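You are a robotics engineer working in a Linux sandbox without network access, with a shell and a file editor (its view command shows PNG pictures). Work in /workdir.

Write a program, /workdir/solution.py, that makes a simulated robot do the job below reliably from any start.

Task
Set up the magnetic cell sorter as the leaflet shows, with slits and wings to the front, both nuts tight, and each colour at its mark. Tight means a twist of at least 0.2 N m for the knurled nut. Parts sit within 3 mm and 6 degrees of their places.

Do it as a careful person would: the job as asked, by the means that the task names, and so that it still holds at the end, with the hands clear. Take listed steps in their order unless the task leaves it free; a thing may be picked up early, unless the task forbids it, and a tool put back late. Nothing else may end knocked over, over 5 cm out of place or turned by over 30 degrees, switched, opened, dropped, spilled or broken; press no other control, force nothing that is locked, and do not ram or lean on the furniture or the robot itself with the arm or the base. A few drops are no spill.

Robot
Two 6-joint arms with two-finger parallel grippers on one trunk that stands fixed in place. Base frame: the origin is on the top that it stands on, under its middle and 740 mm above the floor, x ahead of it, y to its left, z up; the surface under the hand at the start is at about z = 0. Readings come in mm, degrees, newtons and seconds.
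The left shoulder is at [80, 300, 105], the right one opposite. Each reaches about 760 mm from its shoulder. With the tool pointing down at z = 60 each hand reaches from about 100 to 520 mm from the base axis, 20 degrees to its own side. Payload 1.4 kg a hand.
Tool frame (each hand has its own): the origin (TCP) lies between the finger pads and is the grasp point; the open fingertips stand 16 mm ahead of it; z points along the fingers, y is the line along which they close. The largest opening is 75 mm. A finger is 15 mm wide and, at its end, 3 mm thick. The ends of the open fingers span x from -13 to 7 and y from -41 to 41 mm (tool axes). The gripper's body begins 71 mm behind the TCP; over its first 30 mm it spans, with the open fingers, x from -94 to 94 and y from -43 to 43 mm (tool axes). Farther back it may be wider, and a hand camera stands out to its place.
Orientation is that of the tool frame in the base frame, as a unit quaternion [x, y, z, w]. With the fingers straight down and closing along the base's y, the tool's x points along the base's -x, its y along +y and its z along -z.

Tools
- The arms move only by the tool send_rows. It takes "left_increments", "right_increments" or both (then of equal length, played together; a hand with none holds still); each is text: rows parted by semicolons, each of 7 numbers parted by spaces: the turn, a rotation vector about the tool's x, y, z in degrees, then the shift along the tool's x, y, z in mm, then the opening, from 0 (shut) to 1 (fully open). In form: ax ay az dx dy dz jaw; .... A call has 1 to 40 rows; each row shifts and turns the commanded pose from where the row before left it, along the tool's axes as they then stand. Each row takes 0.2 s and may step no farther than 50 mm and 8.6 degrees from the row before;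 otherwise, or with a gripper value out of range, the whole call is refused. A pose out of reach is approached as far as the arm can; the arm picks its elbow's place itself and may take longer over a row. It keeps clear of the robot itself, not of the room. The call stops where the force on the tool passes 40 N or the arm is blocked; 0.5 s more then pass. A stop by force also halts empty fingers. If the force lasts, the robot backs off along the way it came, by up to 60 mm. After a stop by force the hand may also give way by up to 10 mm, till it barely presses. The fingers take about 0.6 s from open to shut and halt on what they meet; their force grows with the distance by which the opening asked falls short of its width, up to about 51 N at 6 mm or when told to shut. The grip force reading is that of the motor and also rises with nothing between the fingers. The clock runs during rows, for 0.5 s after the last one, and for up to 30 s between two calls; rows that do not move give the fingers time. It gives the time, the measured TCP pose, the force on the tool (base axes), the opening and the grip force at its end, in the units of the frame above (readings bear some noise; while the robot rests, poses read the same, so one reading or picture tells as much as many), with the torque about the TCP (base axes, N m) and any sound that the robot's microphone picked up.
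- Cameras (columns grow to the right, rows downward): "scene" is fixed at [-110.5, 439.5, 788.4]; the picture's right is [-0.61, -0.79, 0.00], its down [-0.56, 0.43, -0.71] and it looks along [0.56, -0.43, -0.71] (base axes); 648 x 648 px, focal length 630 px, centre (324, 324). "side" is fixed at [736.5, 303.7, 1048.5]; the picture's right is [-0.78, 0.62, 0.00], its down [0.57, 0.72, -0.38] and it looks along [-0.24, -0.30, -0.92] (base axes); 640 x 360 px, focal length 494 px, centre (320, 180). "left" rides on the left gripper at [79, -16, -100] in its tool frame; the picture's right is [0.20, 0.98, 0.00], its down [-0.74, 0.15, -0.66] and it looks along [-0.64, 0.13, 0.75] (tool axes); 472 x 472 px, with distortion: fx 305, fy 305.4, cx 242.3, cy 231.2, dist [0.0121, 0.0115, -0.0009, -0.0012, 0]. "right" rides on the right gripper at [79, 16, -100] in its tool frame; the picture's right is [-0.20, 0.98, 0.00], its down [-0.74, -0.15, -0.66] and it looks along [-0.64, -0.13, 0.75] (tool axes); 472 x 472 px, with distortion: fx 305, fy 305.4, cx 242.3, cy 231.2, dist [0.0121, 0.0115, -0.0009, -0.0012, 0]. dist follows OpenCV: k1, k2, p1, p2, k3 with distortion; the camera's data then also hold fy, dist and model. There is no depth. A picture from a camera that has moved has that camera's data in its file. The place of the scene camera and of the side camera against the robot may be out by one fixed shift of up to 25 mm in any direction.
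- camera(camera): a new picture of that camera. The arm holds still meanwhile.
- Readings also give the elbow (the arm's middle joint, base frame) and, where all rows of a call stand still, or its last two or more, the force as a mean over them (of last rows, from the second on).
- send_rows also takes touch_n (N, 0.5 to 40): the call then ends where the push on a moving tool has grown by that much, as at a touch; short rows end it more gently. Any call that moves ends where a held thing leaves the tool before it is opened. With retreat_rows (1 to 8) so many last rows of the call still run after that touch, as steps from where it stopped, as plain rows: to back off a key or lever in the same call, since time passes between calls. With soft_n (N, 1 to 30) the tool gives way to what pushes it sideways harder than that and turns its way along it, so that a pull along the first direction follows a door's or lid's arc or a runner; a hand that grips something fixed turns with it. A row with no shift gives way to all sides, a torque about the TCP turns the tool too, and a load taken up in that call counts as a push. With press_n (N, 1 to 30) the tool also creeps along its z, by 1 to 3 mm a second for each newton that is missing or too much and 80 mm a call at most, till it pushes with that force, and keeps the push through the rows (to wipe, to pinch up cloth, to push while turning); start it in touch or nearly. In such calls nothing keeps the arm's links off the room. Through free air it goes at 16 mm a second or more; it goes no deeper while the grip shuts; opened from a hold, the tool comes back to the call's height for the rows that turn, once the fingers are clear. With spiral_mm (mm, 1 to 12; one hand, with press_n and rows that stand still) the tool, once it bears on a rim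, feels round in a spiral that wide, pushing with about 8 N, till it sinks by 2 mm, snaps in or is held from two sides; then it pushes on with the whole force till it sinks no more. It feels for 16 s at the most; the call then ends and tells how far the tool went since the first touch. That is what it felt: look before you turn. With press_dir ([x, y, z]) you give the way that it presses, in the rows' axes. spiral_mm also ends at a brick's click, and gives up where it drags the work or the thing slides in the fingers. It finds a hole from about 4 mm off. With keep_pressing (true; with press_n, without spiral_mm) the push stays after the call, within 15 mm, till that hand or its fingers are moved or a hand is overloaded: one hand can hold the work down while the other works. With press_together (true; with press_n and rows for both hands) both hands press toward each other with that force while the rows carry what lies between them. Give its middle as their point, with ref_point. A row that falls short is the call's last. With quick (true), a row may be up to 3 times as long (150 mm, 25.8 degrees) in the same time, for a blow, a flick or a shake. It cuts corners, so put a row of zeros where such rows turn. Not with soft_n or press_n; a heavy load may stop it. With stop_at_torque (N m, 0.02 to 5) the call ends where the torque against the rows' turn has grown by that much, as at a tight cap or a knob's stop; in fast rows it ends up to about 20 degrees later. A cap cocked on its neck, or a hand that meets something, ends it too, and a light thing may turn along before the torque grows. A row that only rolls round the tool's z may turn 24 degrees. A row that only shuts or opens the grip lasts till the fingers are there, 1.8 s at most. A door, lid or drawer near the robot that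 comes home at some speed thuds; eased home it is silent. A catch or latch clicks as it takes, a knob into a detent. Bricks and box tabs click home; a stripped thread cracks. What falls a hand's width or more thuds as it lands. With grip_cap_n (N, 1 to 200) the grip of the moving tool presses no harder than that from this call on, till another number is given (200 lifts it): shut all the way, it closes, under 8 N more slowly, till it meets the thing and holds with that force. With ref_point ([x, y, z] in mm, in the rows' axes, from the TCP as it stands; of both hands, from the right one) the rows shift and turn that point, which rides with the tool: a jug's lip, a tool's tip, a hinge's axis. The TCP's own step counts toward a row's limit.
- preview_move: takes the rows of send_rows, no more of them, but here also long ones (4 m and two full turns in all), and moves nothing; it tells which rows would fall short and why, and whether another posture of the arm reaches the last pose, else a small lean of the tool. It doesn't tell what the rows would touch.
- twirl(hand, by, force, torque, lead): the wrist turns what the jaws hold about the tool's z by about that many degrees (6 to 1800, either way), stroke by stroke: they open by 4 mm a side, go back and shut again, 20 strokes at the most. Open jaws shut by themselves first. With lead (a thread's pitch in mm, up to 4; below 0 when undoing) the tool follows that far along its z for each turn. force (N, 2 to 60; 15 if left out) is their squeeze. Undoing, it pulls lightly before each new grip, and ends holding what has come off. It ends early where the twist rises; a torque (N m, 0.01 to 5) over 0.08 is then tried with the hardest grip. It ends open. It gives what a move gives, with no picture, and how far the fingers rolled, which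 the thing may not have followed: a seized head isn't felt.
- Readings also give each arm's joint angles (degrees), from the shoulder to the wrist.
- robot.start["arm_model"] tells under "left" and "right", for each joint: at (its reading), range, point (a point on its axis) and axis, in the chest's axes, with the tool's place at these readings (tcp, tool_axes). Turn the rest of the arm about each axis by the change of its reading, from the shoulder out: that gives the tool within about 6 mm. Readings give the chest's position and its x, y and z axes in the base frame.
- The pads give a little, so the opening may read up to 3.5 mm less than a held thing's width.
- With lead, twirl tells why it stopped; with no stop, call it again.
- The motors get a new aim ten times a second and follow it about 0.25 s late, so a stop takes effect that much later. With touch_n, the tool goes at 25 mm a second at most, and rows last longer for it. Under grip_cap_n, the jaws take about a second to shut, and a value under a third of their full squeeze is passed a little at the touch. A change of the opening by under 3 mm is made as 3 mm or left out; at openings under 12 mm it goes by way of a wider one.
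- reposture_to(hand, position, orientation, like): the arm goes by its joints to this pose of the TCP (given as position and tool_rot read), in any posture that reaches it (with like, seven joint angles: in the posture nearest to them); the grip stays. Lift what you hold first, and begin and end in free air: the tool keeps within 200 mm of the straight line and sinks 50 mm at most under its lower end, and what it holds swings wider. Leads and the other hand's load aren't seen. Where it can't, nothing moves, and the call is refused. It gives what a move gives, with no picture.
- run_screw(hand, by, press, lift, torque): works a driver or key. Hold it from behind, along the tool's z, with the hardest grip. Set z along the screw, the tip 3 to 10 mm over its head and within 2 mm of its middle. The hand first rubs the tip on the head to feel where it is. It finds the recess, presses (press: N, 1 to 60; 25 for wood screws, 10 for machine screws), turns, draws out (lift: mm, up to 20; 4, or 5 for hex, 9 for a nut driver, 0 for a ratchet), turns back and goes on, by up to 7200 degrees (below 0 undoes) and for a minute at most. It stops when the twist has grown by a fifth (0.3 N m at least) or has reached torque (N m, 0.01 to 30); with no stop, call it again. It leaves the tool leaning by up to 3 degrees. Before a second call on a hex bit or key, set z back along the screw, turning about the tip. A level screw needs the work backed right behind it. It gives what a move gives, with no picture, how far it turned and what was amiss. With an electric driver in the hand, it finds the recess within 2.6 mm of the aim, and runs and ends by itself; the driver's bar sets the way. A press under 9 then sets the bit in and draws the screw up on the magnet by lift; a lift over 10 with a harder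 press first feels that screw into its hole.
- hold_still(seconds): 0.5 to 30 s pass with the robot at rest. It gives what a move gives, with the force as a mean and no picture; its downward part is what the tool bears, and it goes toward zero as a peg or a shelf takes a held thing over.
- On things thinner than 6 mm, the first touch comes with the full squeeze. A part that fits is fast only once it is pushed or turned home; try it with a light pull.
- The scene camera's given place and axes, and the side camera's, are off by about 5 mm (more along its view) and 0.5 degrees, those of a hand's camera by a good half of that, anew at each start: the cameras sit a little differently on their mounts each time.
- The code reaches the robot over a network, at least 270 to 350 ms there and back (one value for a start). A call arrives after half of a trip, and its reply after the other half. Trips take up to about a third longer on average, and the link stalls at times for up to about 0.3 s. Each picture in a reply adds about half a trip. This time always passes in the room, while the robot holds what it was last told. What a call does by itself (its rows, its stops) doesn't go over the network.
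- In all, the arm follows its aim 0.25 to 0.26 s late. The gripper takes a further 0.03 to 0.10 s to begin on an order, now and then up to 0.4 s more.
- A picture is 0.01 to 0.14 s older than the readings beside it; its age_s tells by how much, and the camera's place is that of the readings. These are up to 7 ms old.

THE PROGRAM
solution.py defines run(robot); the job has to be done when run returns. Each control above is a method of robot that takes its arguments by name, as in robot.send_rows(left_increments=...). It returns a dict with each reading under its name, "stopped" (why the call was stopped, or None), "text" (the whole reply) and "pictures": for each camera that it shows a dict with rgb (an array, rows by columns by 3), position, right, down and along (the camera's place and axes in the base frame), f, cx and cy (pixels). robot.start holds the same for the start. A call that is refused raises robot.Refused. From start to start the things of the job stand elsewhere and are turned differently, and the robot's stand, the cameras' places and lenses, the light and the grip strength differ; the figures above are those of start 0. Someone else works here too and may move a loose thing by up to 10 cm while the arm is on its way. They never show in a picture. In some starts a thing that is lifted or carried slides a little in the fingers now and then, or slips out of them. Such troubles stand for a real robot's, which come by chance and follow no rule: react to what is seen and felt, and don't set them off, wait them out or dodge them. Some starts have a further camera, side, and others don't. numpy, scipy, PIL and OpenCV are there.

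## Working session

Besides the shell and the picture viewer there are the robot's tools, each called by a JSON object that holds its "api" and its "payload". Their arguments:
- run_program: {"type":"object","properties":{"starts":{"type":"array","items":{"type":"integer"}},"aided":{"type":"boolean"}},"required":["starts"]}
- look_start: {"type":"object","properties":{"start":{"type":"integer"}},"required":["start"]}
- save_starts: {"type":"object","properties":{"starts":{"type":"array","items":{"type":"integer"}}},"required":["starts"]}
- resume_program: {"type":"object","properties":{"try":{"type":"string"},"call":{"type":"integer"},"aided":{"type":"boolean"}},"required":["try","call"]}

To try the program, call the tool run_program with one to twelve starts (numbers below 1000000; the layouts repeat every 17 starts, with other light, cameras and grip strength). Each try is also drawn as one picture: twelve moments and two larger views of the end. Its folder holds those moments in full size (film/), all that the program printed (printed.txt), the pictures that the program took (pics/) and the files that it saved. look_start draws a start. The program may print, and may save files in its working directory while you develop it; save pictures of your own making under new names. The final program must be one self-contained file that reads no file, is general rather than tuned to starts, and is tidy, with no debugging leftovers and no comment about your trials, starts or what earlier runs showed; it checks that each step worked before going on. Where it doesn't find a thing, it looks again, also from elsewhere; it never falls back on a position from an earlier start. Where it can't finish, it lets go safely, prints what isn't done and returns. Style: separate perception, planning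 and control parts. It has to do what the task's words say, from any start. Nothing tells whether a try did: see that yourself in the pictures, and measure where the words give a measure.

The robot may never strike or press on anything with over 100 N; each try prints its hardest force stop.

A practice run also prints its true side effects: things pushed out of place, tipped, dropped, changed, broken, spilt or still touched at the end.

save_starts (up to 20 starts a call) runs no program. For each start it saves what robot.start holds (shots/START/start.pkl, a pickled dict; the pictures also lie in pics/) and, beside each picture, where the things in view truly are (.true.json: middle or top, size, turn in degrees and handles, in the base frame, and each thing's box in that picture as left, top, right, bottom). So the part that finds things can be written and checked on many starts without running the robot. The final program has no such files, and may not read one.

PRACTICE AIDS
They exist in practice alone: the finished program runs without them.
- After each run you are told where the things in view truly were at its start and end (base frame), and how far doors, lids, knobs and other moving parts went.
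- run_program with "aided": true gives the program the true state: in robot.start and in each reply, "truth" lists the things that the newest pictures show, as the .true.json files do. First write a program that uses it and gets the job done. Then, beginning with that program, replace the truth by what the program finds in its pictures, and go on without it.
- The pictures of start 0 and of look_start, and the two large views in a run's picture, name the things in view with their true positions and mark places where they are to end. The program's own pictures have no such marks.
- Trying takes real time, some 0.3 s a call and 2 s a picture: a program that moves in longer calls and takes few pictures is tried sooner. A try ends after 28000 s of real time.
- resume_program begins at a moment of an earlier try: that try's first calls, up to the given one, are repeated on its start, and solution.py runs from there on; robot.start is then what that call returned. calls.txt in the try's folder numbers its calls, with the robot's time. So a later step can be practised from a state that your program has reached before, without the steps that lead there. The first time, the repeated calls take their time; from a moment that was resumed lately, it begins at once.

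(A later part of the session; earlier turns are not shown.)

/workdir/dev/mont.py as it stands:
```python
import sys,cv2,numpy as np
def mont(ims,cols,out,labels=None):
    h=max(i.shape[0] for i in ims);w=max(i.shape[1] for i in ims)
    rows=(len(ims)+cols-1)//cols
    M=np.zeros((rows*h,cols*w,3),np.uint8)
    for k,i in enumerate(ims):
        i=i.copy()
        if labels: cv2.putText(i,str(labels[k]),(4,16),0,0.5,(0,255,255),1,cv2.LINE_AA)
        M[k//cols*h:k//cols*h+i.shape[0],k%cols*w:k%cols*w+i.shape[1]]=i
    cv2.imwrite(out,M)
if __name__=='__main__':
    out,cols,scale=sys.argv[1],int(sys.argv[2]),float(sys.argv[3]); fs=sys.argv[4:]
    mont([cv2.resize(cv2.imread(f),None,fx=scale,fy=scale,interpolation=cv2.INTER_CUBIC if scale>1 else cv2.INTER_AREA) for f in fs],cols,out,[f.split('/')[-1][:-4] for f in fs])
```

{"api": "run_program", "payload": {"starts": [1,2,3,5,7,8,9,10,11,12,14,15], "aided": true}}

```text
start 1: the program ran to its end; ended at 2163 s after 1174 calls; force stops 0; side effects: none; picture: runs/021_start1/film.png
truly, at the start (base frame, mm): sorter stand middle [443.0, -132.0, 77.0], turned -109.0 degrees; collecting rack middle [567.0, 125.0, 18.0], turned 97.0 degrees; magnet bar middle [728.0, 93.0, 15.0], turned -148.0 degrees; collecting tube middle [254.0, 142.0, 42.0], turned -178.0 degrees; separation column middle [307.0, 47.0, 52.0], turned -173.0 degrees; cell strainer middle [270.0, -222.0, 14.0], turned 14.0 degrees; collecting tube middle [341.0, 145.0, 42.0], turned -178.0 degrees; separation column middle [264.0, 41.0, 52.0], turned -173.0 degrees; cell strainer middle [206.0, -153.0, 14.0], turned -179.0 degrees; collecting tube middle [210.0, 140.0, 42.0], turned -178.0 degrees; separation column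 middle [220.0, 36.0, 52.0], turned -173.0 degrees; cell strainer middle [401.0, 119.0, 14.0], turned 152.0 degrees; collecting tube middle [298.0, 144.0, 42.0], turned -178.0 degrees; separation column middle [176.0, 31.0, 52.0], turned -173.0 degrees; cell strainer middle [187.0, -27.0, 11.0], turned 8.0 degrees; knurled nut middle [712.0, -92.0, 8.0], turned 161.0 degrees
truly, at the end (base frame, mm): sorter stand middle [449.0, -203.0, 77.0], turned 170.0 degrees; collecting rack middle [449.0, -200.0, 31.0], turned 170.0 degrees; magnet bar middle [449.0, -203.0, 127.0], turned 170.0 degrees; collecting tube middle [509.0, -210.0, 56.0], turned -165.0 degrees; separation column middle [391.0, -183.0, 144.0], turned 169.0 degrees; cell strainer middle [508.0, -211.0, 193.0], turned -71.0 degrees; collecting tube middle [469.0, -203.0, 56.0], turned 125.0 degrees; separation column middle [431.0, -191.0, 144.0], turned 168.0 degrees; cell strainer middle [468.0, -204.0, 193.0], turned -130.0 degrees; collecting tube middle [429.0, -196.0, 56.0], turned 139.0 degrees; separation column middle [469.0, -199.0, 144.0], turned 169.0 degrees; cell strainer middle [429.0, -196.0, 193.0], turned 96.0 degrees; collecting tube middle [390.0, -189.0, 56.0], turned 170.0 degrees; separation column middle [509.0, -206.0, 144.0], turned 168.0 degrees; cell strainer middle [389.0, -189.0, 193.0], turned 171.0 degrees; knurled nut middle [544.0, -230.0, 150.0], turned 177.0 degrees
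[245] Trouble: the green tube does not go into its seat.
[248] Putting the green tube back.
[383] Trouble: the bar is not where it was expected.
[393] Trouble: the bar is not where it was expected.
[403] Trouble: the bar is not where it was expected.
[413] Trouble: the bar is not where it was expected.
[423] Trouble: the bar is not where it was expected.
[492] Trouble: the fingers met 0 mm in place of 26 mm.
[700] Trouble: the hand has met something on its way to the grip.
[744] Trouble: the fingers met 0 mm in place of 26 mm.
[1174] The sorter is set up.
calls 1174 time 2162 cpu 94

start 2: the program ran to its end; ended at 1778 s after 981 calls; force stops 0; side effects: none; picture: runs/021_start2/film.png
truly, at the start (base frame, mm): sorter stand middle [502.0, -35.0, 77.0], turned -179.0 degrees; collecting rack middle [543.0, 123.0, 18.0], turned -146.0 degrees; magnet bar middle [761.0, 150.0, 15.0], turned -89.0 degrees; collecting tube middle [304.0, 101.0, 42.0], turned 166.0 degrees; separation column middle [312.0, -5.0, 52.0], turned 177.0 degrees; cell strainer middle [169.0, 97.0, 14.0], turned -30.0 degrees; collecting tube middle [390.0, 80.0, 42.0], turned 166.0 degrees; separation column middle [268.0, -3.0, 52.0], turned 177.0 degrees; cell strainer middle [112.0, 91.0, 14.0], turned 105.0 degrees; collecting tube middle [261.0, 111.0, 42.0], turned 166.0 degrees; separation column middle [225.0, -1.0, 52.0], turned 177.0 degrees; cell strainer middle [262.0, 207.0, 14.0], turned 102.0 degrees; collecting tube middle [347.0, 90.0, 42.0], turned 166.0 degrees; separation column middle [181.0, 2.0, 52.0], turned 177.0 degrees; cell strainer middle [548.0, -153.0, 14.0], turned 95.0 degrees; knurled nut middle [659.0, -99.0, 8.0], turned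 165.0 degrees
truly, at the end (base frame, mm): sorter stand middle [488.0, 55.0, 77.0], turned -130.0 degrees; collecting rack middle [486.0, 57.0, 31.0], turned -130.0 degrees; magnet bar middle [489.0, 55.0, 127.0], turned -130.0 degrees; collecting tube middle [525.0, 103.0, 56.0], turned 170.0 degrees; separation column middle [444.0, 15.0, 144.0], turned -131.0 degrees; cell strainer middle [526.0, 101.0, 193.0], turned 66.0 degrees; collecting tube middle [500.0, 72.0, 56.0], turned 125.0 degrees; separation column middle [469.0, 45.0, 144.0], turned -130.0 degrees; cell strainer middle [500.0, 71.0, 193.0], turned -145.0 degrees; collecting tube middle [474.0, 42.0, 56.0], turned -176.0 degrees; separation column middle [496.0, 75.0, 144.0], turned -131.0 degrees; cell strainer middle [473.0, 42.0, 193.0], turned 62.0 degrees; collecting tube middle [448.0, 10.0, 56.0], turned 168.0 degrees; separation column middle [522.0, 105.0, 144.0], turned -131.0 degrees; cell strainer middle [448.0, 11.0, 193.0], turned 115.0 degrees; knurled nut middle [433.0, -26.0, 150.0], turned -146.0 degrees
[263] Trouble: the bar is not where it was expected.
[273] Trouble: the bar is not where it was expected.
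[981] The sorter is set up.
calls 981 time 1778 cpu 72

start 3: the program ran to its end; ended at 548 s after 247 calls; force stops 0; side effects: none; picture: runs/021_start3/film.png
truly, at the start (base frame, mm): sorter stand middle [509.0, -5.0, 77.0], turned 85.0 degrees; collecting rack middle [519.0, 256.0, 18.0], turned 178.0 degrees; magnet bar middle [765.0, 37.0, 15.0], turned 175.0 degrees; collecting tube middle [313.0, 86.0, 42.0], turned -178.0 degrees; separation column middle [286.0, 10.0, 52.0], turned -170.0 degrees; cell strainer middle [76.0, -50.0, 14.0], turned 39.0 degrees; collecting tube middle [401.0, 89.0, 42.0], turned -178.0 degrees; separation column middle [243.0, 2.0, 52.0], turned -170.0 degrees; cell strainer middle [403.0, -138.0, 14.0], turned 84.0 degrees; collecting tube middle [270.0, 85.0, 42.0], turned -178.0 degrees; separation column middle [200.0, -6.0, 52.0], turned -170.0 degrees; cell strainer middle [189.0, 135.0, 14.0], turned -46.0 degrees; collecting tube middle [357.0, 88.0, 42.0], turned -178.0 degrees; separation column middle [156.0, -14.0, 52.0], turned -170.0 degrees; cell strainer middle [376.0, 162.0, 14.0], turned 117.0 degrees; knurled nut middle [637.0, -36.0, 8.0], turned -171.0 degrees
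truly, at the end (base frame, mm): sorter stand middle [369.0, -166.0, 77.0], turned 64.0 degrees; collecting rack middle [197.0, -229.0, 18.0], turned 60.0 degrees; magnet bar middle [733.0, 46.0, 15.0], turned 169.0 degrees; collecting tube middle [313.0, 86.0, 42.0], turned -178.0 degrees; separation column middle [286.0, 10.0, 52.0], turned -170.0 degrees; cell strainer middle [76.0, -50.0, 14.0], turned 39.0 degrees; collecting tube middle [401.0, 89.0, 42.0], turned -178.0 degrees; separation column middle [243.0, 2.0, 52.0], turned -170.0 degrees; cell strainer middle [260.0, 189.0, 14.0], turned 114.0 degrees; collecting tube middle [270.0, 85.0, 42.0], turned -178.0 degrees; separation column middle [200.0, -6.0, 52.0], turned -170.0 degrees; cell strainer middle [189.0, 135.0, 14.0], turned -46.0 degrees; collecting tube middle [357.0, 88.0, 42.0], turned -178.0 degrees; separation column middle [156.0, -14.0, 52.0], turned -170.0 degrees; cell strainer middle [376.0, 162.0, 14.0], turned 117.0 degrees; knurled nut middle [637.0, -36.0, 8.0], turned -171.0 degrees
[133] Trouble: out of reach.
[147] Trouble: out of reach.
[161] Trouble: out of reach.
[175] Trouble: out of reach.
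[189] Trouble: out of reach.
[203] Trouble: out of reach.
[217] Trouble: out of reach.
[231] Trouble: out of reach.
[245] Giving up: out of reach.
[247] Not done: rack 1, tube 4, tube 3, tube 2, tube 1, bar 1, nut 2, nut 1, column 4, column 3, column 2, column 1, strainer 4, strainer 3, strainer 2, strainer 1.
calls 247 time 547 cpu 51

start 5: the program ran to its end; ended at 2383 s after 1190 calls; force stops 1, the hardest at 40 N; side effects: none; picture: runs/021_start5/film.png
truly, at the start (base frame, mm): sorter stand middle [499.0, 155.0, 77.0], turned 115.0 degrees; collecting rack middle [447.0, -124.0, 18.0], turned -153.0 degrees; magnet bar middle [791.0, 61.0, 15.0], turned -80.0 degrees; collecting tube middle [255.0, 74.0, 42.0], turned -170.0 degrees; separation column middle [251.0, -1.0, 52.0], turned -180.0 degrees; cell strainer middle [366.0, -39.0, 14.0], turned 96.0 degrees; collecting tube middle [341.0, 90.0, 42.0], turned -170.0 degrees; separation column middle [207.0, -1.0, 52.0], turned -180.0 degrees; cell strainer middle [356.0, 146.0, 14.0], turned 127.0 degrees; collecting tube middle [211.0, 66.0, 42.0], turned -170.0 degrees; separation column middle [163.0, -1.0, 52.0], turned -180.0 degrees; cell strainer middle [489.0, -39.0, 14.0], turned 5.0 degrees; collecting tube middle [298.0, 82.0, 42.0], turned -170.0 degrees; separation column middle [119.0, -1.0, 52.0], turned -180.0 degrees; cell strainer middle [207.0, 182.0, 14.0], turned 164.0 degrees; knurled nut middle [751.0, -144.0, 8.0], turned -170.0 degrees
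truly, at the end (base frame, mm): sorter stand middle [480.0, 147.0, 77.0], turned 126.0 degrees; collecting rack middle [447.0, -124.0, 18.0], turned -153.0 degrees; magnet bar middle [689.0, 116.0, 15.0], turned -31.0 degrees; collecting tube middle [255.0, 74.0, 42.0], turned -170.0 degrees; separation column middle [251.0, -1.0, 52.0], turned -180.0 degrees; cell strainer middle [366.0, -39.0, 14.0], turned 96.0 degrees; collecting tube middle [341.0, 90.0, 42.0], turned -170.0 degrees; separation column middle [207.0, -1.0, 52.0], turned -180.0 degrees; cell strainer middle [356.0, 146.0, 14.0], turned 127.0 degrees; collecting tube middle [211.0, 66.0, 42.0], turned -170.0 degrees; separation column middle [163.0, -1.0, 52.0], turned -180.0 degrees; cell strainer middle [489.0, -39.0, 14.0], turned 5.0 degrees; collecting tube middle [298.0, 82.0, 42.0], turned -170.0 degrees; separation column middle [119.0, -1.0, 52.0], turned -180.0 degrees; cell strainer middle [207.0, 182.0, 14.0], turned 164.0 degrees; knurled nut middle [667.0, -149.0, 8.0], turned -46.0 degrees
[468] Trouble: the nut is not where it was expected.
[479] Trouble: the nut is not where it was expected.
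[524] Trouble: stopped in row 5 (right hand): the force on the tool passed its limit at 40 N (the readings are from after the stop); the commanded pose is now the measured one.
[1089] Trouble: the nut is not where it was expected.
[1102] Trouble: the nut is not where it was expected.
[1115] Trouble: the nut is not where it was expected.
[1134] Trouble: the nut is not where it was expected.
[1160] Trouble: the stand is not where it was expected.
[1189] Giving up: the stand is not where it was expected.
[1190] Trouble: out of reach.
[1190] Not done: rack 1, tube 1, tube 2, tube 3, tube 4, bar 1, nut 1, nut 2, column 1, column 2, column 3, column 4, strainer 1, strainer 2, strainer 3, strainer 4.
calls 1190 time 2383 cpu 197

start 7: the program ran to its end; ended at 667 s after 311 calls; force stops 0; side effects: none; picture: runs/021_start7/film.png
truly, at the start (base frame, mm): sorter stand middle [520.0, -20.0, 77.0], turned -174.0 degrees; collecting rack middle [730.0, 97.0, 18.0], turned -113.0 degrees; magnet bar middle [531.0, 189.0, 15.0], turned -79.0 degrees; collecting tube middle [259.0, 100.0, 42.0], turned 165.0 degrees; separation column middle [351.0, 18.0, 52.0], turned -179.0 degrees; cell strainer middle [119.0, 18.0, 14.0], turned 178.0 degrees; collecting tube middle [344.0, 76.0, 42.0], turned 165.0 degrees; separation column middle [307.0, 18.0, 52.0], turned -179.0 degrees; cell strainer middle [330.0, -176.0, 14.0], turned 46.0 degrees; collecting tube middle [217.0, 111.0, 42.0], turned 165.0 degrees; separation column middle [263.0, 18.0, 52.0], turned -179.0 degrees; cell strainer middle [399.0, -193.0, 14.0], turned -167.0 degrees; collecting tube middle [302.0, 88.0, 42.0], turned 165.0 degrees; separation column middle [219.0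, 17.0, 52.0], turned -179.0 degrees; cell strainer middle [350.0, -118.0, 14.0], turned -12.0 degrees; knurled nut middle [779.0, -65.0, 8.0], turned 92.0 degrees
truly, at the end (base frame, mm): sorter stand middle [520.0, -20.0, 77.0], turned -174.0 degrees; collecting rack middle [728.0, 97.0, 18.0], turned -113.0 degrees; magnet bar middle [531.0, 189.0, 15.0], turned -79.0 degrees; collecting tube middle [259.0, 100.0, 42.0], turned 165.0 degrees; separation column middle [351.0, 18.0, 52.0], turned -179.0 degrees; cell strainer middle [119.0, 18.0, 14.0], turned 178.0 degrees; collecting tube middle [344.0, 76.0, 42.0], turned 165.0 degrees; separation column middle [307.0, 18.0, 52.0], turned -179.0 degrees; cell strainer middle [330.0, -176.0, 14.0], turned 46.0 degrees; collecting tube middle [217.0, 111.0, 42.0], turned 165.0 degrees; separation column middle [263.0, 18.0, 52.0], turned -179.0 degrees; cell strainer middle [399.0, -193.0, 14.0], turned -167.0 degrees; collecting tube middle [302.0, 88.0, 42.0], turned 165.0 degrees; separation column middle [219.0, 17.0, 52.0], turned -179.0 degrees; cell strainer middle [350.0, -118.0, 14.0], turned -12.0 degrees; knurled nut middle [779.0, -65.0, 8.0], turned 92.0 degrees
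[70] Trouble: the rack is not where it was expected.
[100] Trouble: the rack is not where it was expected.
[130] Trouble: the rack is not where it was expected.
[160] Trouble: the rack is not where it was expected.
[190] Trouble: the rack is not where it was expected.
[220] Trouble: the rack is not where it was expected.
[250] Trouble: the rack is not where it was expected.
[280] Trouble: the rack is not where it was expected.
[310] Giving up: the rack is not where it was expected.
[311] Not done: rack 1, tube 1, tube 2, tube 3, tube 4, bar 1, nut 1, nut 2, column 1, column 2, column 3, column 4, strainer 1, strainer 2, strainer 3, strainer 4.
calls 311 time 667 cpu 57

start 8: the program ran to its end; ended at 867 s after 503 calls; force stops 0; side effects: none; picture: runs/021_start8/film.png
truly, at the start (base frame, mm): sorter stand middle [469.0, -7.0, 77.0], turned 22.0 degrees; collecting rack middle [694.0, 74.0, 18.0], turned -44.0 degrees; magnet bar middle [514.0, 261.0, 15.0], turned -29.0 degrees; collecting tube middle [203.0, 100.0, 42.0], turned -180.0 degrees; separation column middle [279.0, -1.0, 52.0], turned -176.0 degrees; cell strainer middle [471.0, -165.0, 14.0], turned 66.0 degrees; collecting tube middle [291.0, 100.0, 42.0], turned -180.0 degrees; separation column middle [235.0, -4.0, 52.0], turned -176.0 degrees; cell strainer middle [89.0, -161.0, 14.0], turned -45.0 degrees; collecting tube middle [159.0, 100.0, 42.0], turned -180.0 degrees; separation column middle [192.0, -7.0, 52.0], turned -176.0 degrees; cell strainer middle [267.0, 269.0, 14.0], turned -94.0 degrees; collecting tube middle [247.0, 100.0, 42.0], turned -180.0 degrees; separation column middle [148.0, -10.0, 52.0], turned -176.0 degrees; cell strainer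 middle [186.0, 49.0, 14.0], turned 104.0 degrees; knurled nut middle [763.0, -39.0, 8.0], turned -179.0 degrees
truly, at the end (base frame, mm): sorter stand middle [413.0, 70.0, 77.0], turned -114.0 degrees; collecting rack middle [410.0, 71.0, 31.0], turned 66.0 degrees; magnet bar middle [413.0, 69.0, 127.0], turned -114.0 degrees; collecting tube middle [435.0, 126.0, 56.0], turned 155.0 degrees; separation column middle [279.0, -1.0, 52.0], turned -176.0 degrees; cell strainer middle [471.0, -165.0, 14.0], turned 66.0 degrees; collecting tube middle [418.0, 89.0, 56.0], turned -175.0 degrees; separation column middle [235.0, -4.0, 52.0], turned -176.0 degrees; cell strainer middle [89.0, -161.0, 14.0], turned -45.0 degrees; collecting tube middle [402.0, 53.0, 56.0], turned 140.0 degrees; separation column middle [192.0, -7.0, 52.0], turned -176.0 degrees; cell strainer middle [267.0, 269.0, 14.0], turned -94.0 degrees; collecting tube middle [385.0, 16.0, 56.0], turned 127.0 degrees; separation column middle [148.0, -10.0, 52.0], turned -176.0 degrees; cell strainer middle [186.0, 49.0, 14.0], turned 104.0 degrees; knurled nut middle [763.0, -39.0, 8.0], turned -179.0 degrees
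[64] Trouble: out of reach.
[324] Trouble: the nut does not go into its seat.
[325] Putting the nut back.
[341] Trouble: the nut does not go into its seat.
[342] Putting the nut back.
[372] Trouble: the nut does not go into its seat.
[373] Putting the nut back.
[393] Trouble: the nut does not go into its seat.
[394] Putting the nut back.
[414] Trouble: the nut does not go into its seat.
[415] Putting the nut back.
[433] Trouble: the nut does not go into its seat.
[434] Putting the nut back.
[454] Trouble: the nut does not go into its seat.
[455] Putting the nut back.
[474] Trouble: the nut does not go into its seat.
[475] Putting the nut back.
[494] Giving up: the nut does not go into its seat.
[503] Not done: nut 1, nut 2, column 4, column 3, column 2, column 1, strainer 4, strainer 3, strainer 2, strainer 1.
calls 503 time 867 cpu 63

start 9: the program ran to its end; ended at 1530 s after 800 calls; force stops 0; side effects: none; picture: runs/021_start9/film.png
truly, at the start (base frame, mm): sorter stand middle [357.0, 96.0, 77.0], turned 90.0 degrees; collecting rack middle [519.0, 222.0, 18.0], turned -30.0 degrees; magnet bar middle [679.0, 47.0, 15.0], turned 176.0 degrees; collecting tube middle [136.0, 148.0, 42.0], turned -160.0 degrees; separation column middle [228.0, 2.0, 52.0], turned 177.0 degrees; cell strainer middle [85.0, -142.0, 14.0], turned 119.0 degrees; collecting tube middle [218.0, 178.0, 42.0], turned -160.0 degrees; separation column middle [184.0, 4.0, 52.0], turned 177.0 degrees; cell strainer middle [323.0, -223.0, 14.0], turned 81.0 degrees; collecting tube middle [94.0, 133.0, 42.0], turned -160.0 degrees; separation column middle [140.0, 7.0, 52.0], turned 177.0 degrees; cell strainer middle [533.0, 112.0, 14.0], turned 1.0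 degrees; collecting tube middle [177.0, 163.0, 42.0], turned -160.0 degrees; separation column middle [96.0, 9.0, 52.0], turned 177.0 degrees; cell strainer middle [388.0, -115.0, 14.0], turned 19.0 degrees; knurled nut middle [671.0, -41.0, 8.0], turned 4.0 degrees
truly, at the end (base frame, mm): sorter stand middle [337.0, 67.0, 77.0], turned 82.0 degrees; collecting rack middle [338.0, 66.0, 31.0], turned -98.0 degrees; magnet bar middle [335.0, 67.0, 127.0], turned 82.0 degrees; collecting tube middle [330.0, 8.0, 56.0], turned -128.0 degrees; separation column middle [335.0, 7.0, 144.0], turned 82.0 degrees; cell strainer middle [330.0, 7.0, 193.0], turned -145.0 degrees; collecting tube middle [335.0, 46.0, 56.0], turned 142.0 degrees; separation column middle [341.0, 46.0, 144.0], turned 83.0 degrees; cell strainer middle [336.0, 46.0, 193.0], turned 103.0 degrees; collecting tube middle [341.0, 86.0, 56.0], turned 157.0 degrees; separation column middle [347.0, 85.0, 144.0], turned 83.0 degrees; cell strainer middle [342.0, 86.0, 193.0], turned 7.0 degrees; collecting tube middle [347.0, 125.0, 56.0], turned 151.0 degrees; separation column middle [353.0, 125.0, 144.0], turned 80.0 degrees; cell strainer middle [348.0, 126.0, 193.0], turned 25.0 degrees; knurled nut middle [340.0, 166.0, 150.0], turned 43.0 degrees
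[365] Trouble: the hand has met something on its way to the grip.
[800] The sorter is set up.
calls 800 time 1529 cpu 54

start 10: the program ran to its end; ended at 1390 s after 731 calls; force stops 1, the hardest at 40 N; side effects: none; picture: runs/021_start10/film.png
truly, at the start (base frame, mm): sorter stand middle [717.0, 105.0, 77.0], turned 111.0 degrees; collecting rack middle [470.0, -14.0, 18.0], turned 2.0 degrees; magnet bar middle [640.0, -144.0, 15.0], turned -179.0 degrees; collecting tube middle [212.0, 130.0, 42.0], turned 160.0 degrees; separation column middle [261.0, 23.0, 52.0], turned 180.0 degrees; cell strainer middle [500.0, 168.0, 14.0], turned -172.0 degrees; collecting tube middle [295.0, 100.0, 42.0], turned 160.0 degrees; separation column middle [217.0, 24.0, 52.0], turned 180.0 degrees; cell strainer middle [169.0, 253.0, 14.0], turned 35.0 degrees; collecting tube middle [171.0, 145.0, 42.0], turned 160.0 degrees; separation column middle [173.0, 24.0, 52.0], turned 180.0 degrees; cell strainer middle [384.0, 211.0, 14.0], turned 146.0 degrees; collecting tube middle [253.0, 115.0, 42.0], turned 160.0 degrees; separation column middle [129.0, 24.0, 52.0], turned 180.0 degrees; cell strainer middle [100.0, -144.0, 14.0], turned -54.0 degrees; knurled nut middle [733.0, -79.0, 8.0], turned -150.0 degrees
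truly, at the end (base frame, mm): sorter stand middle [439.0, 56.0, 77.0], turned -176.0 degrees; collecting rack middle [438.0, 59.0, 31.0], turned 4.0 degrees; magnet bar middle [439.0, 56.0, 127.0], turned -176.0 degrees; collecting tube middle [499.0, 63.0, 56.0], turned -116.0 degrees; separation column middle [261.0, 23.0, 52.0], turned 180.0 degrees; cell strainer middle [500.0, 168.0, 14.0], turned -172.0 degrees; collecting tube middle [458.0, 61.0, 56.0], turned 139.0 degrees; separation column middle [217.0, 24.0, 52.0], turned 180.0 degrees; cell strainer middle [169.0, 253.0, 14.0], turned 35.0 degrees; collecting tube middle [419.0, 58.0, 56.0], turned 125.0 degrees; separation column middle [173.0, 24.0, 52.0], turned 180.0 degrees; cell strainer middle [384.0, 211.0, 14.0], turned 146.0 degrees; collecting tube middle [379.0, 55.0, 56.0], turned 69.0 degrees; separation column middle [129.0, 24.0, 52.0], turned 180.0 degrees; cell strainer middle [100.0, -144.0, 14.0], turned -54.0 degrees; knurled nut middle [712.0, -85.0, 8.0], turned 0.0 degrees
[34] Trouble: the nut is not where it was expected.
[61] Trouble: the nut is not where it was expected.
[72] Trouble: the nut is not where it was expected.
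[98] Trouble: the nut is not where it was expected.
[650] Trouble: the nut is not where it was expected.
[660] Trouble: the nut is not where it was expected.
[670] Trouble: the nut is not where it was expected.
[680] Trouble: the nut is not where it was expected.
[690] Trouble: the nut is not where it was expected.
[700] Trouble: the nut is not where it was expected.
[710] Trouble: the nut is not where it was expected.
[720] Trouble: the nut is not where it was expected.
[730] Giving up: the nut is not where it was expected.
[731] Not done: nut 2, column 1, column 2, column 3, column 4, strainer 1, strainer 2, strainer 3, strainer 4.
calls 731 time 1390 cpu 80

start 11: the program ran to its end; ended at 3017 s after 1755 calls; force stops 1, the hardest at 40 N; side effects: none; picture: runs/021_start11/film.png
truly, at the start (base frame, mm): sorter stand middle [470.0, -23.0, 77.0], turned -180.0 degrees; collecting rack middle [729.0, 70.0, 18.0], turned -69.0 degrees; magnet bar middle [479.0, 209.0, 15.0], turned -68.0 degrees; collecting tube middle [276.0, 187.0, 42.0], turned -174.0 degrees; separation column middle [238.0, 30.0, 52.0], turned -164.0 degrees; cell strainer middle [538.0, -124.0, 14.0], turned -167.0 degrees; collecting tube middle [363.0, 196.0, 42.0], turned -174.0 degrees; separation column middle [196.0, 17.0, 52.0], turned -164.0 degrees; cell strainer middle [359.0, 75.0, 14.0], turned 98.0 degrees; collecting tube middle [232.0, 182.0, 42.0], turned -174.0 degrees; separation column middle [154.0, 5.0, 52.0], turned -164.0 degrees; cell strainer middle [586.0, -128.0, 14.0], turned 138.0 degrees; collecting tube middle [320.0, 191.0, 42.0], turned -174.0 degrees; separation column middle [112.0, -7.0, 52.0], turned -164.0 degrees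; cell strainer middle [286.0, -262.0, 14.0], turned -127.0 degrees; knurled nut middle [724.0, -113.0, 8.0], turned -121.0 degrees
truly, at the end (base frame, mm): sorter stand middle [447.0, -4.0, 77.0], turned -156.0 degrees; collecting rack middle [447.0, -2.0, 31.0], turned -156.0 degrees; magnet bar middle [447.0, -5.0, 127.0], turned -156.0 degrees; collecting tube middle [502.0, 23.0, 56.0], turned -111.0 degrees; separation column middle [499.0, 28.0, 144.0], turned -155.0 degrees; cell strainer middle [199.0, -243.0, 11.0], turned 178.0 degrees; collecting tube middle [465.0, 6.0, 56.0], turned 161.0 degrees; separation column middle [425.0, -4.0, 144.0], turned -158.0 degrees; cell strainer middle [359.0, 75.0, 14.0], turned 98.0 degrees; collecting tube middle [429.0, -10.0, 56.0], turned 141.0 degrees; separation column middle [462.0, 11.0, 144.0], turned -158.0 degrees; cell strainer middle [586.0, -128.0, 14.0], turned 138.0 degrees; collecting tube middle [392.0, -27.0, 56.0], turned 94.0 degrees; separation column middle [389.0, -21.0, 144.0], turned -157.0 degrees; cell strainer middle [286.0, -262.0, 14.0], turned -127.0 degrees; knurled nut middle [541.0, 27.0, 150.0], turned -150.0 degrees
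[38] Trouble: stopped in row 11 (left hand): the force on the tool passed its limit at 40 N (the readings are from after the stop); the commanded pose is now the measured one.
[175] Trouble: the rack is not where it was expected.
[373] Trouble: stopped in row 6 (right hand): the arm was blocked; the commanded pose is now the measured one.
[683] Trouble: the hand has met something on its way to the grip.
[1039] Trouble: the column does not go into its seat.
[1042] Putting the column back.
[1215] Trouble: the column does not go into its seat.
[1218] Putting the column back.
[1295] Trouble: the column does not go into its holder.
[1394] Trouble: the column does not go into its seat.
[1397] Putting the column back.
[1512] Trouble: the column does not go into its seat.
[1515] Putting the column back.
[1656] Trouble: the green strainer is not where it was expected.
[1688] Trouble: the green strainer is not where it was expected.
[1697] Trouble: no strainer can be brought to its seat.
[1706] Trouble: no strainer can be brought to its seat.
[1714] Trouble: no strainer can be brought to its seat.
[1722] Trouble: no strainer can be brought to its seat.
[1730] Trouble: no strainer can be brought to its seat.
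[1738] Trouble: no strainer can be brought to its seat.
[1746] Trouble: no strainer can be brought to its seat.
[1754] Giving up: no strainer can be brought to its seat.
[1755] Not done: strainer 1, strainer 2, strainer 3, strainer 4.
calls 1755 time 3017 cpu 124

start 12: the program ran to its end; ended at 3012 s after 1745 calls; force stops 0; side effects: none; picture: runs/021_start12/film.png
truly, at the start (base frame, mm): sorter stand middle [555.0, 165.0, 77.0], turned 137.0 degrees; collecting rack middle [675.0, -157.0, 18.0], turned 177.0 degrees; magnet bar middle [695.0, -13.0, 15.0], turned 177.0 degrees; collecting tube middle [290.0, 195.0, 42.0], turned 168.0 degrees; separation column middle [259.0, 19.0, 52.0], turned 175.0 degrees; cell strainer middle [358.0, -107.0, 14.0], turned 172.0 degrees; collecting tube middle [376.0, 176.0, 42.0], turned 168.0 degrees; separation column middle [215.0, 22.0, 52.0], turned 175.0 degrees; cell strainer middle [478.0, -86.0, 14.0], turned -94.0 degrees; collecting tube middle [247.0, 204.0, 42.0], turned 168.0 degrees; separation column middle [172.0, 26.0, 52.0], turned 175.0 degrees; cell strainer middle [426.0, 14.0, 14.0], turned -101.0 degrees; collecting tube middle [333.0, 185.0, 42.0], turned 168.0 degrees; separation column middle [128.0, 29.0, 52.0], turned 175.0 degrees; cell strainer middle [397.0, -156.0, 14.0], turned -40.0 degrees; knurled nut middle [742.0, -81.0, 8.0], turned 160.0 degrees
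truly, at the end (base frame, mm): sorter stand middle [427.0, 99.0, 77.0], turned -151.0 degrees; collecting rack middle [425.0, 100.0, 31.0], turned -151.0 degrees; magnet bar middle [427.0, 99.0, 127.0], turned -152.0 degrees; collecting tube middle [478.0, 130.0, 56.0], turned 149.0 degrees; separation column middle [370.0, 78.0, 144.0], turned -151.0 degrees; cell strainer middle [478.0, 129.0, 193.0], turned 171.0 degrees; collecting tube middle [442.0, 109.0, 56.0], turned 149.0 degrees; separation column middle [405.0, 96.0, 144.0], turned -153.0 degrees; cell strainer middle [442.0, 110.0, 193.0], turned -95.0 degrees; collecting tube middle [408.0, 91.0, 56.0], turned 166.0 degrees; separation column middle [440.0, 115.0, 144.0], turned -153.0 degrees; cell strainer middle [407.0, 91.0, 193.0], turned -116.0 degrees; collecting tube middle [373.0, 71.0, 56.0], turned 90.0 degrees; separation column middle [476.0, 134.0, 144.0], turned -153.0 degrees; cell strainer middle [373.0, 74.0, 193.0], turned -11.0 degrees; knurled nut middle [346.0, 42.0, 150.0], turned -147.0 degrees
[95] Trouble: out of reach.
[277] Trouble: the hand has met something on its way to the grip.
[908] Trouble: the column does not go into its seat.
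[911] Putting the column back.
[977] Trouble: the column does not go into its holder.
[1082] Trouble: the column does not go into its seat.
[1085] Putting the column back.
[1170] Trouble: the column does not go into its holder.
[1244] Trouble: the column does not go into its seat.
[1247] Putting the column back.
[1373] Trouble: the column does not go into its seat.
[1376] Putting the column back.
[1463] Trouble: the column does not go into its holder.
[1526] Trouble: the column does not go into its seat.
[1529] Putting the column back.
[1646] Trouble: the hand has met something on its way to the grip.
[1745] The sorter is set up.
calls 1745 time 3011 cpu 104

start 14: the program ran to its end; ended at 2380 s after 1383 calls; force stops 0; side effects: so column0 is still touched; picture: runs/021_start14/film.png
truly, at the start (base frame, mm): sorter stand middle [457.0, -168.0, 77.0], turned -94.0 degrees; collecting rack middle [783.0, 50.0, 18.0], turned 159.0 degrees; magnet bar middle [543.0, 153.0, 15.0], turned -40.0 degrees; collecting tube middle [197.0, 186.0, 42.0], turned 143.0 degrees; separation column middle [349.0, -11.0, 52.0], turned 172.0 degrees; cell strainer middle [344.0, -90.0, 14.0], turned -27.0 degrees; collecting tube middle [267.0, 133.0, 42.0], turned 143.0 degrees; separation column middle [306.0, -5.0, 52.0], turned 172.0 degrees; cell strainer middle [156.0, 43.0, 14.0], turned 37.0 degrees; collecting tube middle [162.0, 213.0, 42.0], turned 143.0 degrees; separation column middle [262.0, 1.0, 52.0], turned 172.0 degrees; collecting tube middle [232.0, 159.0, 42.0], turned 143.0 degrees; separation column middle [218.0, 7.0, 52.0], turned 172.0 degrees; cell strainer middle [384.0, 73.0, 14.0], turned -144.0 degrees; knurled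 nut middle [702.0, -95.0, 8.0], turned 161.0 degrees; knurled nut middle [571.0, -133.0, 8.0], turned -65.0 degrees
truly, at the end (base frame, mm): sorter stand middle [399.0, -252.0, 77.0], turned -143.0 degrees; collecting rack middle [397.0, -251.0, 31.0], turned -143.0 degrees; magnet bar middle [399.0, -252.0, 127.0], turned -143.0 degrees; collecting tube middle [445.0, -215.0, 56.0], turned 80.0 degrees; separation column middle [302.0, -299.0, 422.0], turned 180.0 degrees; cell strainer middle [344.0, -90.0, 14.0], turned -27.0 degrees; collecting tube middle [413.0, -239.0, 56.0], turned 112.0 degrees; separation column middle [443.0, -209.0, 144.0], turned -142.0 degrees; cell strainer middle [156.0, 43.0, 14.0], turned 37.0 degrees; collecting tube middle [381.0, -263.0, 56.0], turned 37.0 degrees; separation column middle [261.0, 1.0, 52.0], turned 171.0 degrees; collecting tube middle [350.0, -287.0, 56.0], turned 37.0 degrees; separation column middle [218.0, 8.0, 52.0], turned 171.0 degrees; cell strainer middle [384.0, 73.0, 14.0], turned -144.0 degrees; knurled nut middle [327.0, -319.0, 150.0], turned 162.0 degrees; knurled nut middle [483.0, -201.0, 150.0], turned -50.0 degrees
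[729] Trouble: the column does not go into its seat.
[732] Putting the column back.
[801] Trouble: the column does not go into its holder.
[874] Trouble: the column does not go into its seat.
[877] Putting the column back.
[963] Trouble: the column does not go into its holder.
[1031] Trouble: the column does not go into its seat.
[1034] Putting the column back.
[1107] Trouble: the column does not go into its holder.
[1173] Trouble: the column does not go into its seat.
[1176] Putting the column back.
[1240] Trouble: the column does not go into its holder.
[1310] Giving up: the column does not go into its seat.
[1382] Trouble: the column does not go into its holder.
[1383] Not done: column 2, column 3, column 4, strainer 1, strainer 2, strainer 3, strainer 4.
calls 1383 time 2380 cpu 72

start 15: the program ran to its end; ended at 2523 s after 1424 calls; force stops 1, the hardest at 40 N; side effects: so column1 is still touched; picture: runs/021_start15/film.png
truly, at the start (base frame, mm): sorter stand middle [398.0, -68.0, 77.0], turned 179.0 degrees; collecting rack middle [520.0, 94.0, 18.0], turned 102.0 degrees; magnet bar middle [726.0, -11.0, 15.0], turned -168.0 degrees; collecting tube middle [195.0, 161.0, 42.0], turned -168.0 degrees; separation column middle [231.0, 4.0, 52.0], turned -176.0 degrees; cell strainer middle [9.0, -114.0, 14.0], turned 162.0 degrees; collecting tube middle [281.0, 180.0, 42.0], turned -168.0 degrees; separation column middle [187.0, 2.0, 52.0], turned -176.0 degrees; cell strainer middle [208.0, 66.0, 14.0], turned 0.0 degrees; collecting tube middle [152.0, 152.0, 42.0], turned -168.0 degrees; separation column middle [143.0, -1.0, 52.0], turned -176.0 degrees; cell strainer middle [393.0, 134.0, 14.0], turned 130.0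 degrees; collecting tube middle [238.0, 170.0, 42.0], turned -168.0 degrees; separation column middle [99.0, -4.0, 52.0], turned -176.0 degrees; cell strainer middle [191.0, -185.0, 14.0], turned 11.0 degrees; knurled nut middle [678.0, -129.0, 8.0], turned 165.0 degrees
truly, at the end (base frame, mm): sorter stand middle [397.0, -3.0, 77.0], turned 146.0 degrees; collecting rack middle [398.0, -1.0, 31.0], turned 146.0 degrees; magnet bar middle [397.0, -4.0, 127.0], turned 145.0 degrees; collecting tube middle [448.0, -35.0, 56.0], turned 111.0 degrees; separation column middle [243.0, 88.0, 52.0], turned -163.0 degrees; cell strainer middle [9.0, -114.0, 14.0], turned 162.0 degrees; collecting tube middle [414.0, -13.0, 56.0], turned 161.0 degrees; separation column middle [327.0, -300.0, 423.0], turned 72.0 degrees; cell strainer middle [203.0, 100.0, 14.0], turned 9.0 degrees; collecting tube middle [381.0, 10.0, 56.0], turned 140.0 degrees; separation column middle [160.0, 61.0, 52.0], turned -162.0 degrees; cell strainer middle [393.0, 134.0, 14.0], turned 130.0 degrees; collecting tube middle [348.0, 32.0, 56.0], turned -170.0 degrees; separation column middle [118.0, 47.0, 52.0], turned -162.0 degrees; cell strainer middle [191.0, -185.0, 14.0], turned 11.0 degrees; knurled nut middle [472.0, -67.0, 150.0], turned -143.0 degrees
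[50] Trouble: stopped in row 10 (left hand): the force on the tool passed its limit at 40 N (the readings are from after the stop); the commanded pose is now the measured one.
[106] Trouble: stopped in row 4 (right hand): the held thing left the tool; the commanded pose is now the measured one.
[230] Trouble: the hand has met something on its way to the grip.
[755] Trouble: the column does not go into its seat.
[758] Putting the column back.
[829] Trouble: the column does not go into its holder.
[910] Trouble: the column does not go into its seat.
[913] Putting the column back.
[982] Trouble: the column does not go into its holder.
[1061] Trouble: the column does not go into its seat.
[1064] Putting the column back.
[1131] Trouble: the column does not go into its holder.
[1214] Trouble: the column does not go into its seat.
[1217] Putting the column back.
[1285] Trouble: the column does not go into its holder.
[1360] Giving up: the column does not go into its seat.
[1423] Trouble: the column does not go into its holder.
[1424] Not done: column 1, column 2, column 3, column 4, strainer 1, strainer 2, strainer 3, strainer 4.
calls 1424 time 2523 cpu 72
```

```bash
cd /workdir; cat dev/rp.py; grep -n "" runs/021_start15/log.txt | sed -n '/Taking the column/,$p' | head -70 | cut -c1-220
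```

```text
"""replay tools: exec this; R(run) -> replies; job=replay(run,upto,frm) re-runs the program offline on the recorded replies"""
import sys,pickle,json,os,glob,time
for f in sorted(glob.glob('/workdir/src/[a-y]_*.py'))+['/workdir/dev/overlay.py']: exec(compile(open(f).read(),f,'exec'))
np.set_printoptions(precision=2,suppress=True,linewidth=200);sys.path.insert(0,'/workdir/dev')
from mont import mont
exec(open('/workdir/dev/plan.py').read())
P=builtins.print
def rdir(run): return glob.glob('/workdir/runs/'+run)[0] if '*' in run else '/workdir/runs/'+run
def R(run):
    d=rdir(run);L=[];f=open(d+'/replies.pkl','rb')
    try:
        while True: L.append(pickle.load(f))
    except EOFError: pass
    base=int(open(d+'/resumed.txt').read().split('/st')[-1][:-4]) if os.path.exists(d+'/resumed.txt') else 0
    pics=sorted(glob.glob(d+'/pics/*.png'),key=lambda p:int(os.path.basename(p).split('_')[0]));cams=[k for k,e in enumerate(L) if e[0]=='camera']
    assert len(pics)>=len(cams),(len(pics),len(cams))
    for k,p in zip(cams,pics[len(pics)-len(cams):]):
        c=L[k][1]['camera'];assert p.endswith(c+'.png');L[k][2]['file']=p
    return {base+k:e for k,e in enumerate(L)}
def with_rgb(e):
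    name,kw,r=e
    if name=='start': return dict(r,pictures={c:dict(p,rgb=cv2.imdecode(p['rgb'],1)) for c,p in r['pictures'].items()})
    if name=='camera': return dict(r,pictures={kw['camera']:dict(r['pictures'][kw['camera']],rgb=cv2.imread(r['file'])[...,::-1].copy())})
    return r
class Halt(BaseException): pass
class Player:
    class Refused(Exception): pass
    def __init__(s,L,n,upto): s.L,s.n,s.upto=L,n,upto;s.start=with_rgb(L[min(L)])
    def __getattr__(s,name):
        def call(**kw):
            s.n+=1
            if s.n>s.upto or s.n not in s.L: raise Halt()
            e=s.L[s.n]
            if e[0]!=name or e[1].get('camera')!=kw.get('camera'): P('diverged at',s.n,name,e[0]);raise Halt()
            if 'refused' in e[2]: raise s.Refused(e[2]['refused'])
            return with_rgb(e)
        return call
VIEWS={}
wrapm(Driver,'picture',after=lambda s,v,c:VIEWS.__setitem__(TAP.n,v))
def state(run,upto):
    n=max([k for k in (int(os.path.basename(p)[2:-4]) for p in glob.glob(rdir(run)+'/st*.pkl')) if k<upto],default=0)
    return n,loads(rdir(run)+'/st%d.pkl'%n) if n else None
def replay(run,upto,frm=None,log=False):
    global TAP,JOB
    L=R(run);n=0 if frm==0 else max([k for k in (int(os.path.basename(p)[2:-4]) for p in glob.glob(rdir(run)+'/st*.pkl')) if k<(frm or upto-1)+1],default=0)
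    TAP=Tap(Player(L,n,upto),False);TAP.record=False;TAP.n=n;VIEWS.clear()
    if log: TAP.log=sys.stdout
    try:
        if n: JOB=loads(rdir(run)+'/st%d.pkl'%n);JOB.drive.robot=TAP;JOB.work()
        else: _run(TAP)
    except Halt: pass
    return JOB
def shown(w,v,things,scale=2,crop=True):
    """picture with the believed outline (magenta) and matched points (green: fits, red: not)"""
    w.recall(v);im=cv2.resize(v.picture.rgb.clip(0,255).astype(np.uint8)[...,::-1],None,fx=scale,fy=scale,interpolation=cv2.INTER_CUBIC);sc=w.screens(v);txt=[];U=[]
    for t in things:
        f=w.fit(v,t,sc);txt.append('%s q%.2f n%.0f sh%.2f w%.0f su%.0f'%(t.name,f.quality,f.count,f.share,f.weight.sum(),f.surprise))
        if hasattr(f,'residual') and len(f.residual)==len(f.points):
            for p in v.picture.project(apply(f.start,f.points[:,:3])): cv2.circle(im,tuple(((p+.5)*scale).astype(int).tolist()),0,(255,0,255),-1)
            for p,r,u in zip(f.uv,f.residual,f.used): cv2.circle(im,tuple(((p+.5)*scale).astype(int).tolist()),1,(0,255,0) if abs(r)<1 and u>.5 else (0,0,255),-1)
            U.append(f.uv)
    if crop and U:
        U=np.vstack(U)*scale;c=(U.min(0)+U.max(0))/2;h=max(np.ptp(U,axis=0).max()/2+25,60);im=cv2.getRectSubPix(im,(int(2*h),int(2*h)),tuple(c.tolist()))
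    im=cv2.resize(im,(420,int(420*im.shape[0]/im.shape[1])),interpolation=cv2.INTER_AREA)
    for k,s in enumerate(txt): cv2.putText(im,s,(3,34+14*k),0,.42,(0,255,255),1,cv2.LINE_AA)
    return im
211:[666 1308s] >> Taking the column.
212:[666 1308s]  grasp right column (190 0 52) tilt 40 grip (-0 3 72) q (58 -11 130 26 68 -28)
213:[669 1316s]   look right seen 12 missed [] | column True err(3 -3 -1) yaw -1 stand True err(3 -1 -0) yaw -0
214:[672 1322s]   shut 16.3
215:[677 1330s]   look right seen 3 missed [] | column True err(2 -1 0) yaw 9 stand None err(3 -1 -0) yaw -0 (42.6 -0.2 56.9)
216:[686 1342s]   unsettled (0.2 0.5 1.4 0.0 -0.1 -0.4)
217:[689 1347s]   lower False (-0.1 0.0 25.9 -0.6 0.2 -0.0) F (4 2 4) q (30 19 73 51 73 -18)
218:[691 1349s]   look right seen 3 missed [] | column True err(2 -1 0) yaw 8 stand None err(3 -1 -0) yaw -0 (42.5 -0.2 57.3)
219:[693 1354s]   look left seen 8 missed [] | column True err(2 -1 -1) yaw 9 stand True err(3 -1 -0) yaw -0 (42.6 -0.2 57.3)
220:[701 1369s]   lower False (-0.4 -0.3 25.7 -0.6 0.4 0.1) F (3 2 4) q (30 18 75 49 73 -18)
221:[703 1371s]   look right seen 3 missed [] | column True err(2 0 -1) yaw 9 stand None err(3 -1 -0) yaw -0 (42.7 -0.1 57.4)
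222:[710 1383s]   lower False (-0.5 -1.4 25.7 -0.6 0.4 0.1) F (6 4 6) q (30 18 75 49 73 -18)
223:[712 1385s]   look right seen 3 missed [] | column True err(2 -0 -0) yaw 10 stand None err(3 -1 -0) yaw -0 (42.5 -0.1 57.1)
224:[723 1401s]   lower False (0.5 1.2 26.8 -0.3 0.2 0.0) F (2 0 3) q (30 18 73 50 73 -17)
225:[725 1404s]   look right seen 3 missed [] | column True err(1 -0 0) yaw 18 stand None err(3 -1 -0) yaw -0 (42.6 -0.1 56.7)
226:[729 1412s]   lower False (0.1 0.8 27.8 -0.7 0.3 -0.1) F (3 2 6) q (30 19 73 50 73 -18)
227:[731 1414s]   look right seen 3 missed [] | column True err(1 1 -1) yaw 18 stand None err(3 -1 -0) yaw -0 (42.8 -0.1 57.3)
228:[736 1423s]   lower False (-1.4 0.1 26.7 -0.7 0.6 -0.1) F (3 1 3) q (30 17 75 48 73 -17)
229:[738 1425s]   look right seen 3 missed [] | column True err(2 1 -0) yaw 19 stand None err(3 -1 -0) yaw -0 (42.7 -0.1 56.8)
230:[745 1437s]   lower False (-0.3 -1.5 26.7 -0.9 0.4 0.1) F (4 2 5) q (30 18 75 49 73 -18)
231:[747 1439s]   look right seen 3 missed [] | column True err(1 1 -0) yaw 18 stand None err(3 -1 -0) yaw -0 (42.9 -0.1 57.3)
232:[754 1450s]   lower False (0.2 2.4 26.9 -0.5 0.3 -0.1) F (2 1 4) q (30 18 75 49 73 -17)
233:[755 1453s] >> Trouble: the column does not go into its seat.
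234:[758 1459s] STOP out of reach
235:[758 1459s] >> Putting the column back.
236:[760 1464s]   look right seen 10 missed [] | column True err(1 1 2) yaw 18 stand True err(3 -1 -0) yaw -0 (43.0 -0.1 56.7)
237:[765 1473s]   lower False (-3.0 -6.5 27.9 -1.6 0.5 -0.4) F (2 -1 7) q (58 -14 129 27 67 -25)
238:[767 1475s]   look right seen 11 missed [] | column True err(2 -0 0) yaw 18 stand True err(3 -1 -0) yaw -0 (44.2 -0.2 57.6)
239:[772 1484s]   lower False (-2.2 -2.8 25.6 -0.6 0.4 -0.2) F (0 -0 8) q (57 -13 128 28 66 -26)
240:[774 1486s]   look right seen 11 missed [] | column True err(2 2 -1) yaw 18 stand True err(3 -1 -0) yaw -0 (44.7 -0.2 58.4)
241:[786 1504s]   lower False (-2.2 -4.2 25.8 -1.0 0.3 -0.2) F (-1 -2 5) q (57 -14 128 28 65 -26)
242:[788 1506s]   look right seen 11 missed [] | column True err(2 1 -1) yaw 18 stand True err(3 -1 -0) yaw -0 (44.8 -0.2 58.4)
243:[795 1518s]   lower False (-0.1 -1.7 25.3 -0.3 0.1 0.1) F (0 -2 6) q (57 -13 128 28 66 -26)
244:[797 1520s]   look right seen 11 missed [] | column True err(2 2 -2) yaw 18 stand True err(3 -1 -0) yaw -0 (45.0 -0.2 58.3)
245:[805 1533s]   lower False (-1.5 -3.9 25.6 -0.8 0.2 -0.0) F (-1 -1 6) q (57 -13 128 28 65 -27)
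246:[807 1535s]   look right seen 11 missed [] | column True err(2 1 -1) yaw 18 stand True err(3 -1 -0) yaw -0 (45.1 -0.2 58.3)
247:[812 1544s]   lower False (-1.8 -3.7 24.6 -0.6 0.3 0.2) F (1 0 5) q (57 -13 128 27 65 -27)
248:[814 1546s]   look right seen 10 missed [] | column True err(2 1 -2) yaw 19 stand True err(3 -1 -0) yaw -0 (45.2 -0.2 58.2)
249:[819 1556s]   lower False (-2.2 -6.1 25.6 -1.2 0.3 0.1) F (0 -3 6) q (57 -14 129 27 64 -27)
250:[821 1558s]   look right seen 11 missed [] | column True err(1 2 -1) yaw 18 stand True err(3 -1 -0) yaw -0 (45.4 -0.2 58.2)
251:[828 1569s]   lower False (-1.2 -2.3 24.8 -0.5 0.3 0.0) F (2 1 6) q (57 -13 128 27 65 -26)
252:[829 1572s] >> Trouble: the column does not go into its holder.
253:[832 1577s]   look right seen 3 missed [] | column True err(2 2 -1) yaw 19 stand None err(3 -1 -0) yaw -0 (45.4 -0.2 58.1)
254:[837 1586s]   lower False (-0.3 -2.4 26.6 -0.6 0.3 0.0) F (7 2 5) q (30 17 76 47 73 -17)
255:[839 1588s]   look right seen 3 missed [] | column True err(2 1 -1) yaw 18 stand None err(3 -1 -0) yaw -0 (45.5 -0.2 57.9)
256:[842 1594s]   look left seen 8 missed [] | column True err(1 -1 -1) yaw 18 stand True err(3 -1 -0) yaw -0 (46.0 -0.1 56.1)
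257:[851 1610s]   lower False (-0.6 -0.6 27.8 -0.8 0.5 0.0) F (3 2 5) q (30 18 74 49 73 -18)
258:[853 1613s]   look right seen 3 missed [] | column True err(1 0 -0) yaw 17 stand None err(3 -1 -0) yaw -0 (46.2 -0.1 56.4)
259:[863 1627s]   lower False (-0.9 -1.9 27.1 -0.9 0.5 -0.1) F (2 2 4) q (30 18 75 48 72 -18)
260:[865 1630s]   look right seen 3 missed [] | column True err(2 -1 0) yaw 17 stand None err(3 -1 -0) yaw -0 (46.0 -0.1 56.0)
261:[871 1640s]   lower False (0.4 0.9 28.0 -0.2 0.3 -0.0) F (3 1 5) q (30 19 73 50 73 -18)
262:[873 1642s]   look right seen 3 missed [] | column True err(2 0 -0) yaw 17 stand None err(3 -1 -0) yaw -0 (46.1 -0.1 56.5)
263:[879 1653s]   lower False (0.4 -0.6 27.0 -0.7 0.1 0.2) F (3 2 5) q (29 18 74 48 72 -18)
264:[881 1655s]   look right seen 3 missed [] | column True err(2 -0 1) yaw 18 stand None err(3 -1 -0) yaw -0 (46.0 -0.0 56.0)
265:[887 1665s]   lower False (-1.4 -0.6 27.5 -0.8 0.7 -0.0) F (3 1 3) q (30 18 74 48 73 -18)
266:[889 1667s]   look right seen 3 missed [] | column True err(1 -0 1) yaw 18 stand None err(3 -1 -0) yaw -0 (46.0 0.0 55.6)
267:[896 1679s]   lower False (-0.4 -3.0 28.1 -1.1 0.4 -0.1) F (5 2 5) q (30 18 74 49 73 -18)
268:[898 1681s]   look right seen 3 missed [] | column True err(1 -0 0) yaw 17 stand None err(3 -1 -0) yaw -0 (46.2 -0.0 56.4)
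269:[909 1697s]   lower False (0.0 1.8 27.7 -0.4 0.3 -0.2) F (3 1 4) q (30 18 74 49 73 -17)
270:[910 1699s] >> Trouble: the column does not go into its seat.
271:[913 1706s] STOP out of reach
272:[913 1706s] >> Putting the column back.
273:[916 1713s]   unsettled (1.7 2.1 4.4 0.3 -0.5 0.0)
274:[917 1713s]   look right seen 10 missed [] | column True err(2 -0 -1) yaw 18 stand True err(3 -1 -0) yaw -0 (46.1 -0.1 56.4)
275:[922 1722s]   lower False (-0.7 -2.7 26.1 -1.0 0.3 0.1) F (1 -2 6) q (57 -12 127 27 64 -28)
276:[924 1724s]   look right seen 10 missed [] | column True err(1 -0 -1) yaw 18 stand True err(3 -1 -0) yaw -0 (45.9 -0.0 56.3)
277:[936 1741s]   lower False (-1.6 -2.7 25.4 -0.7 0.4 0.0) F (0 -2 6) q (57 -12 127 27 64 -28)
278:[938 1743s]   look right seen 10 missed [] | column True err(2 1 -1) yaw 17 stand True err(3 -1 -0) yaw -0 (45.5 -0.2 57.8)
279:[944 1754s]   lower False (-1.7 -4.3 25.5 -1.1 0.7 0.0) F (2 -0 7) q (57 -13 128 27 64 -28)
280:[946 1756s]   look right seen 11 missed [] | column True err(1 2 -1) yaw 17 stand True err(3 -1 -0) yaw -0 (45.5 -0.2 57.9)
```

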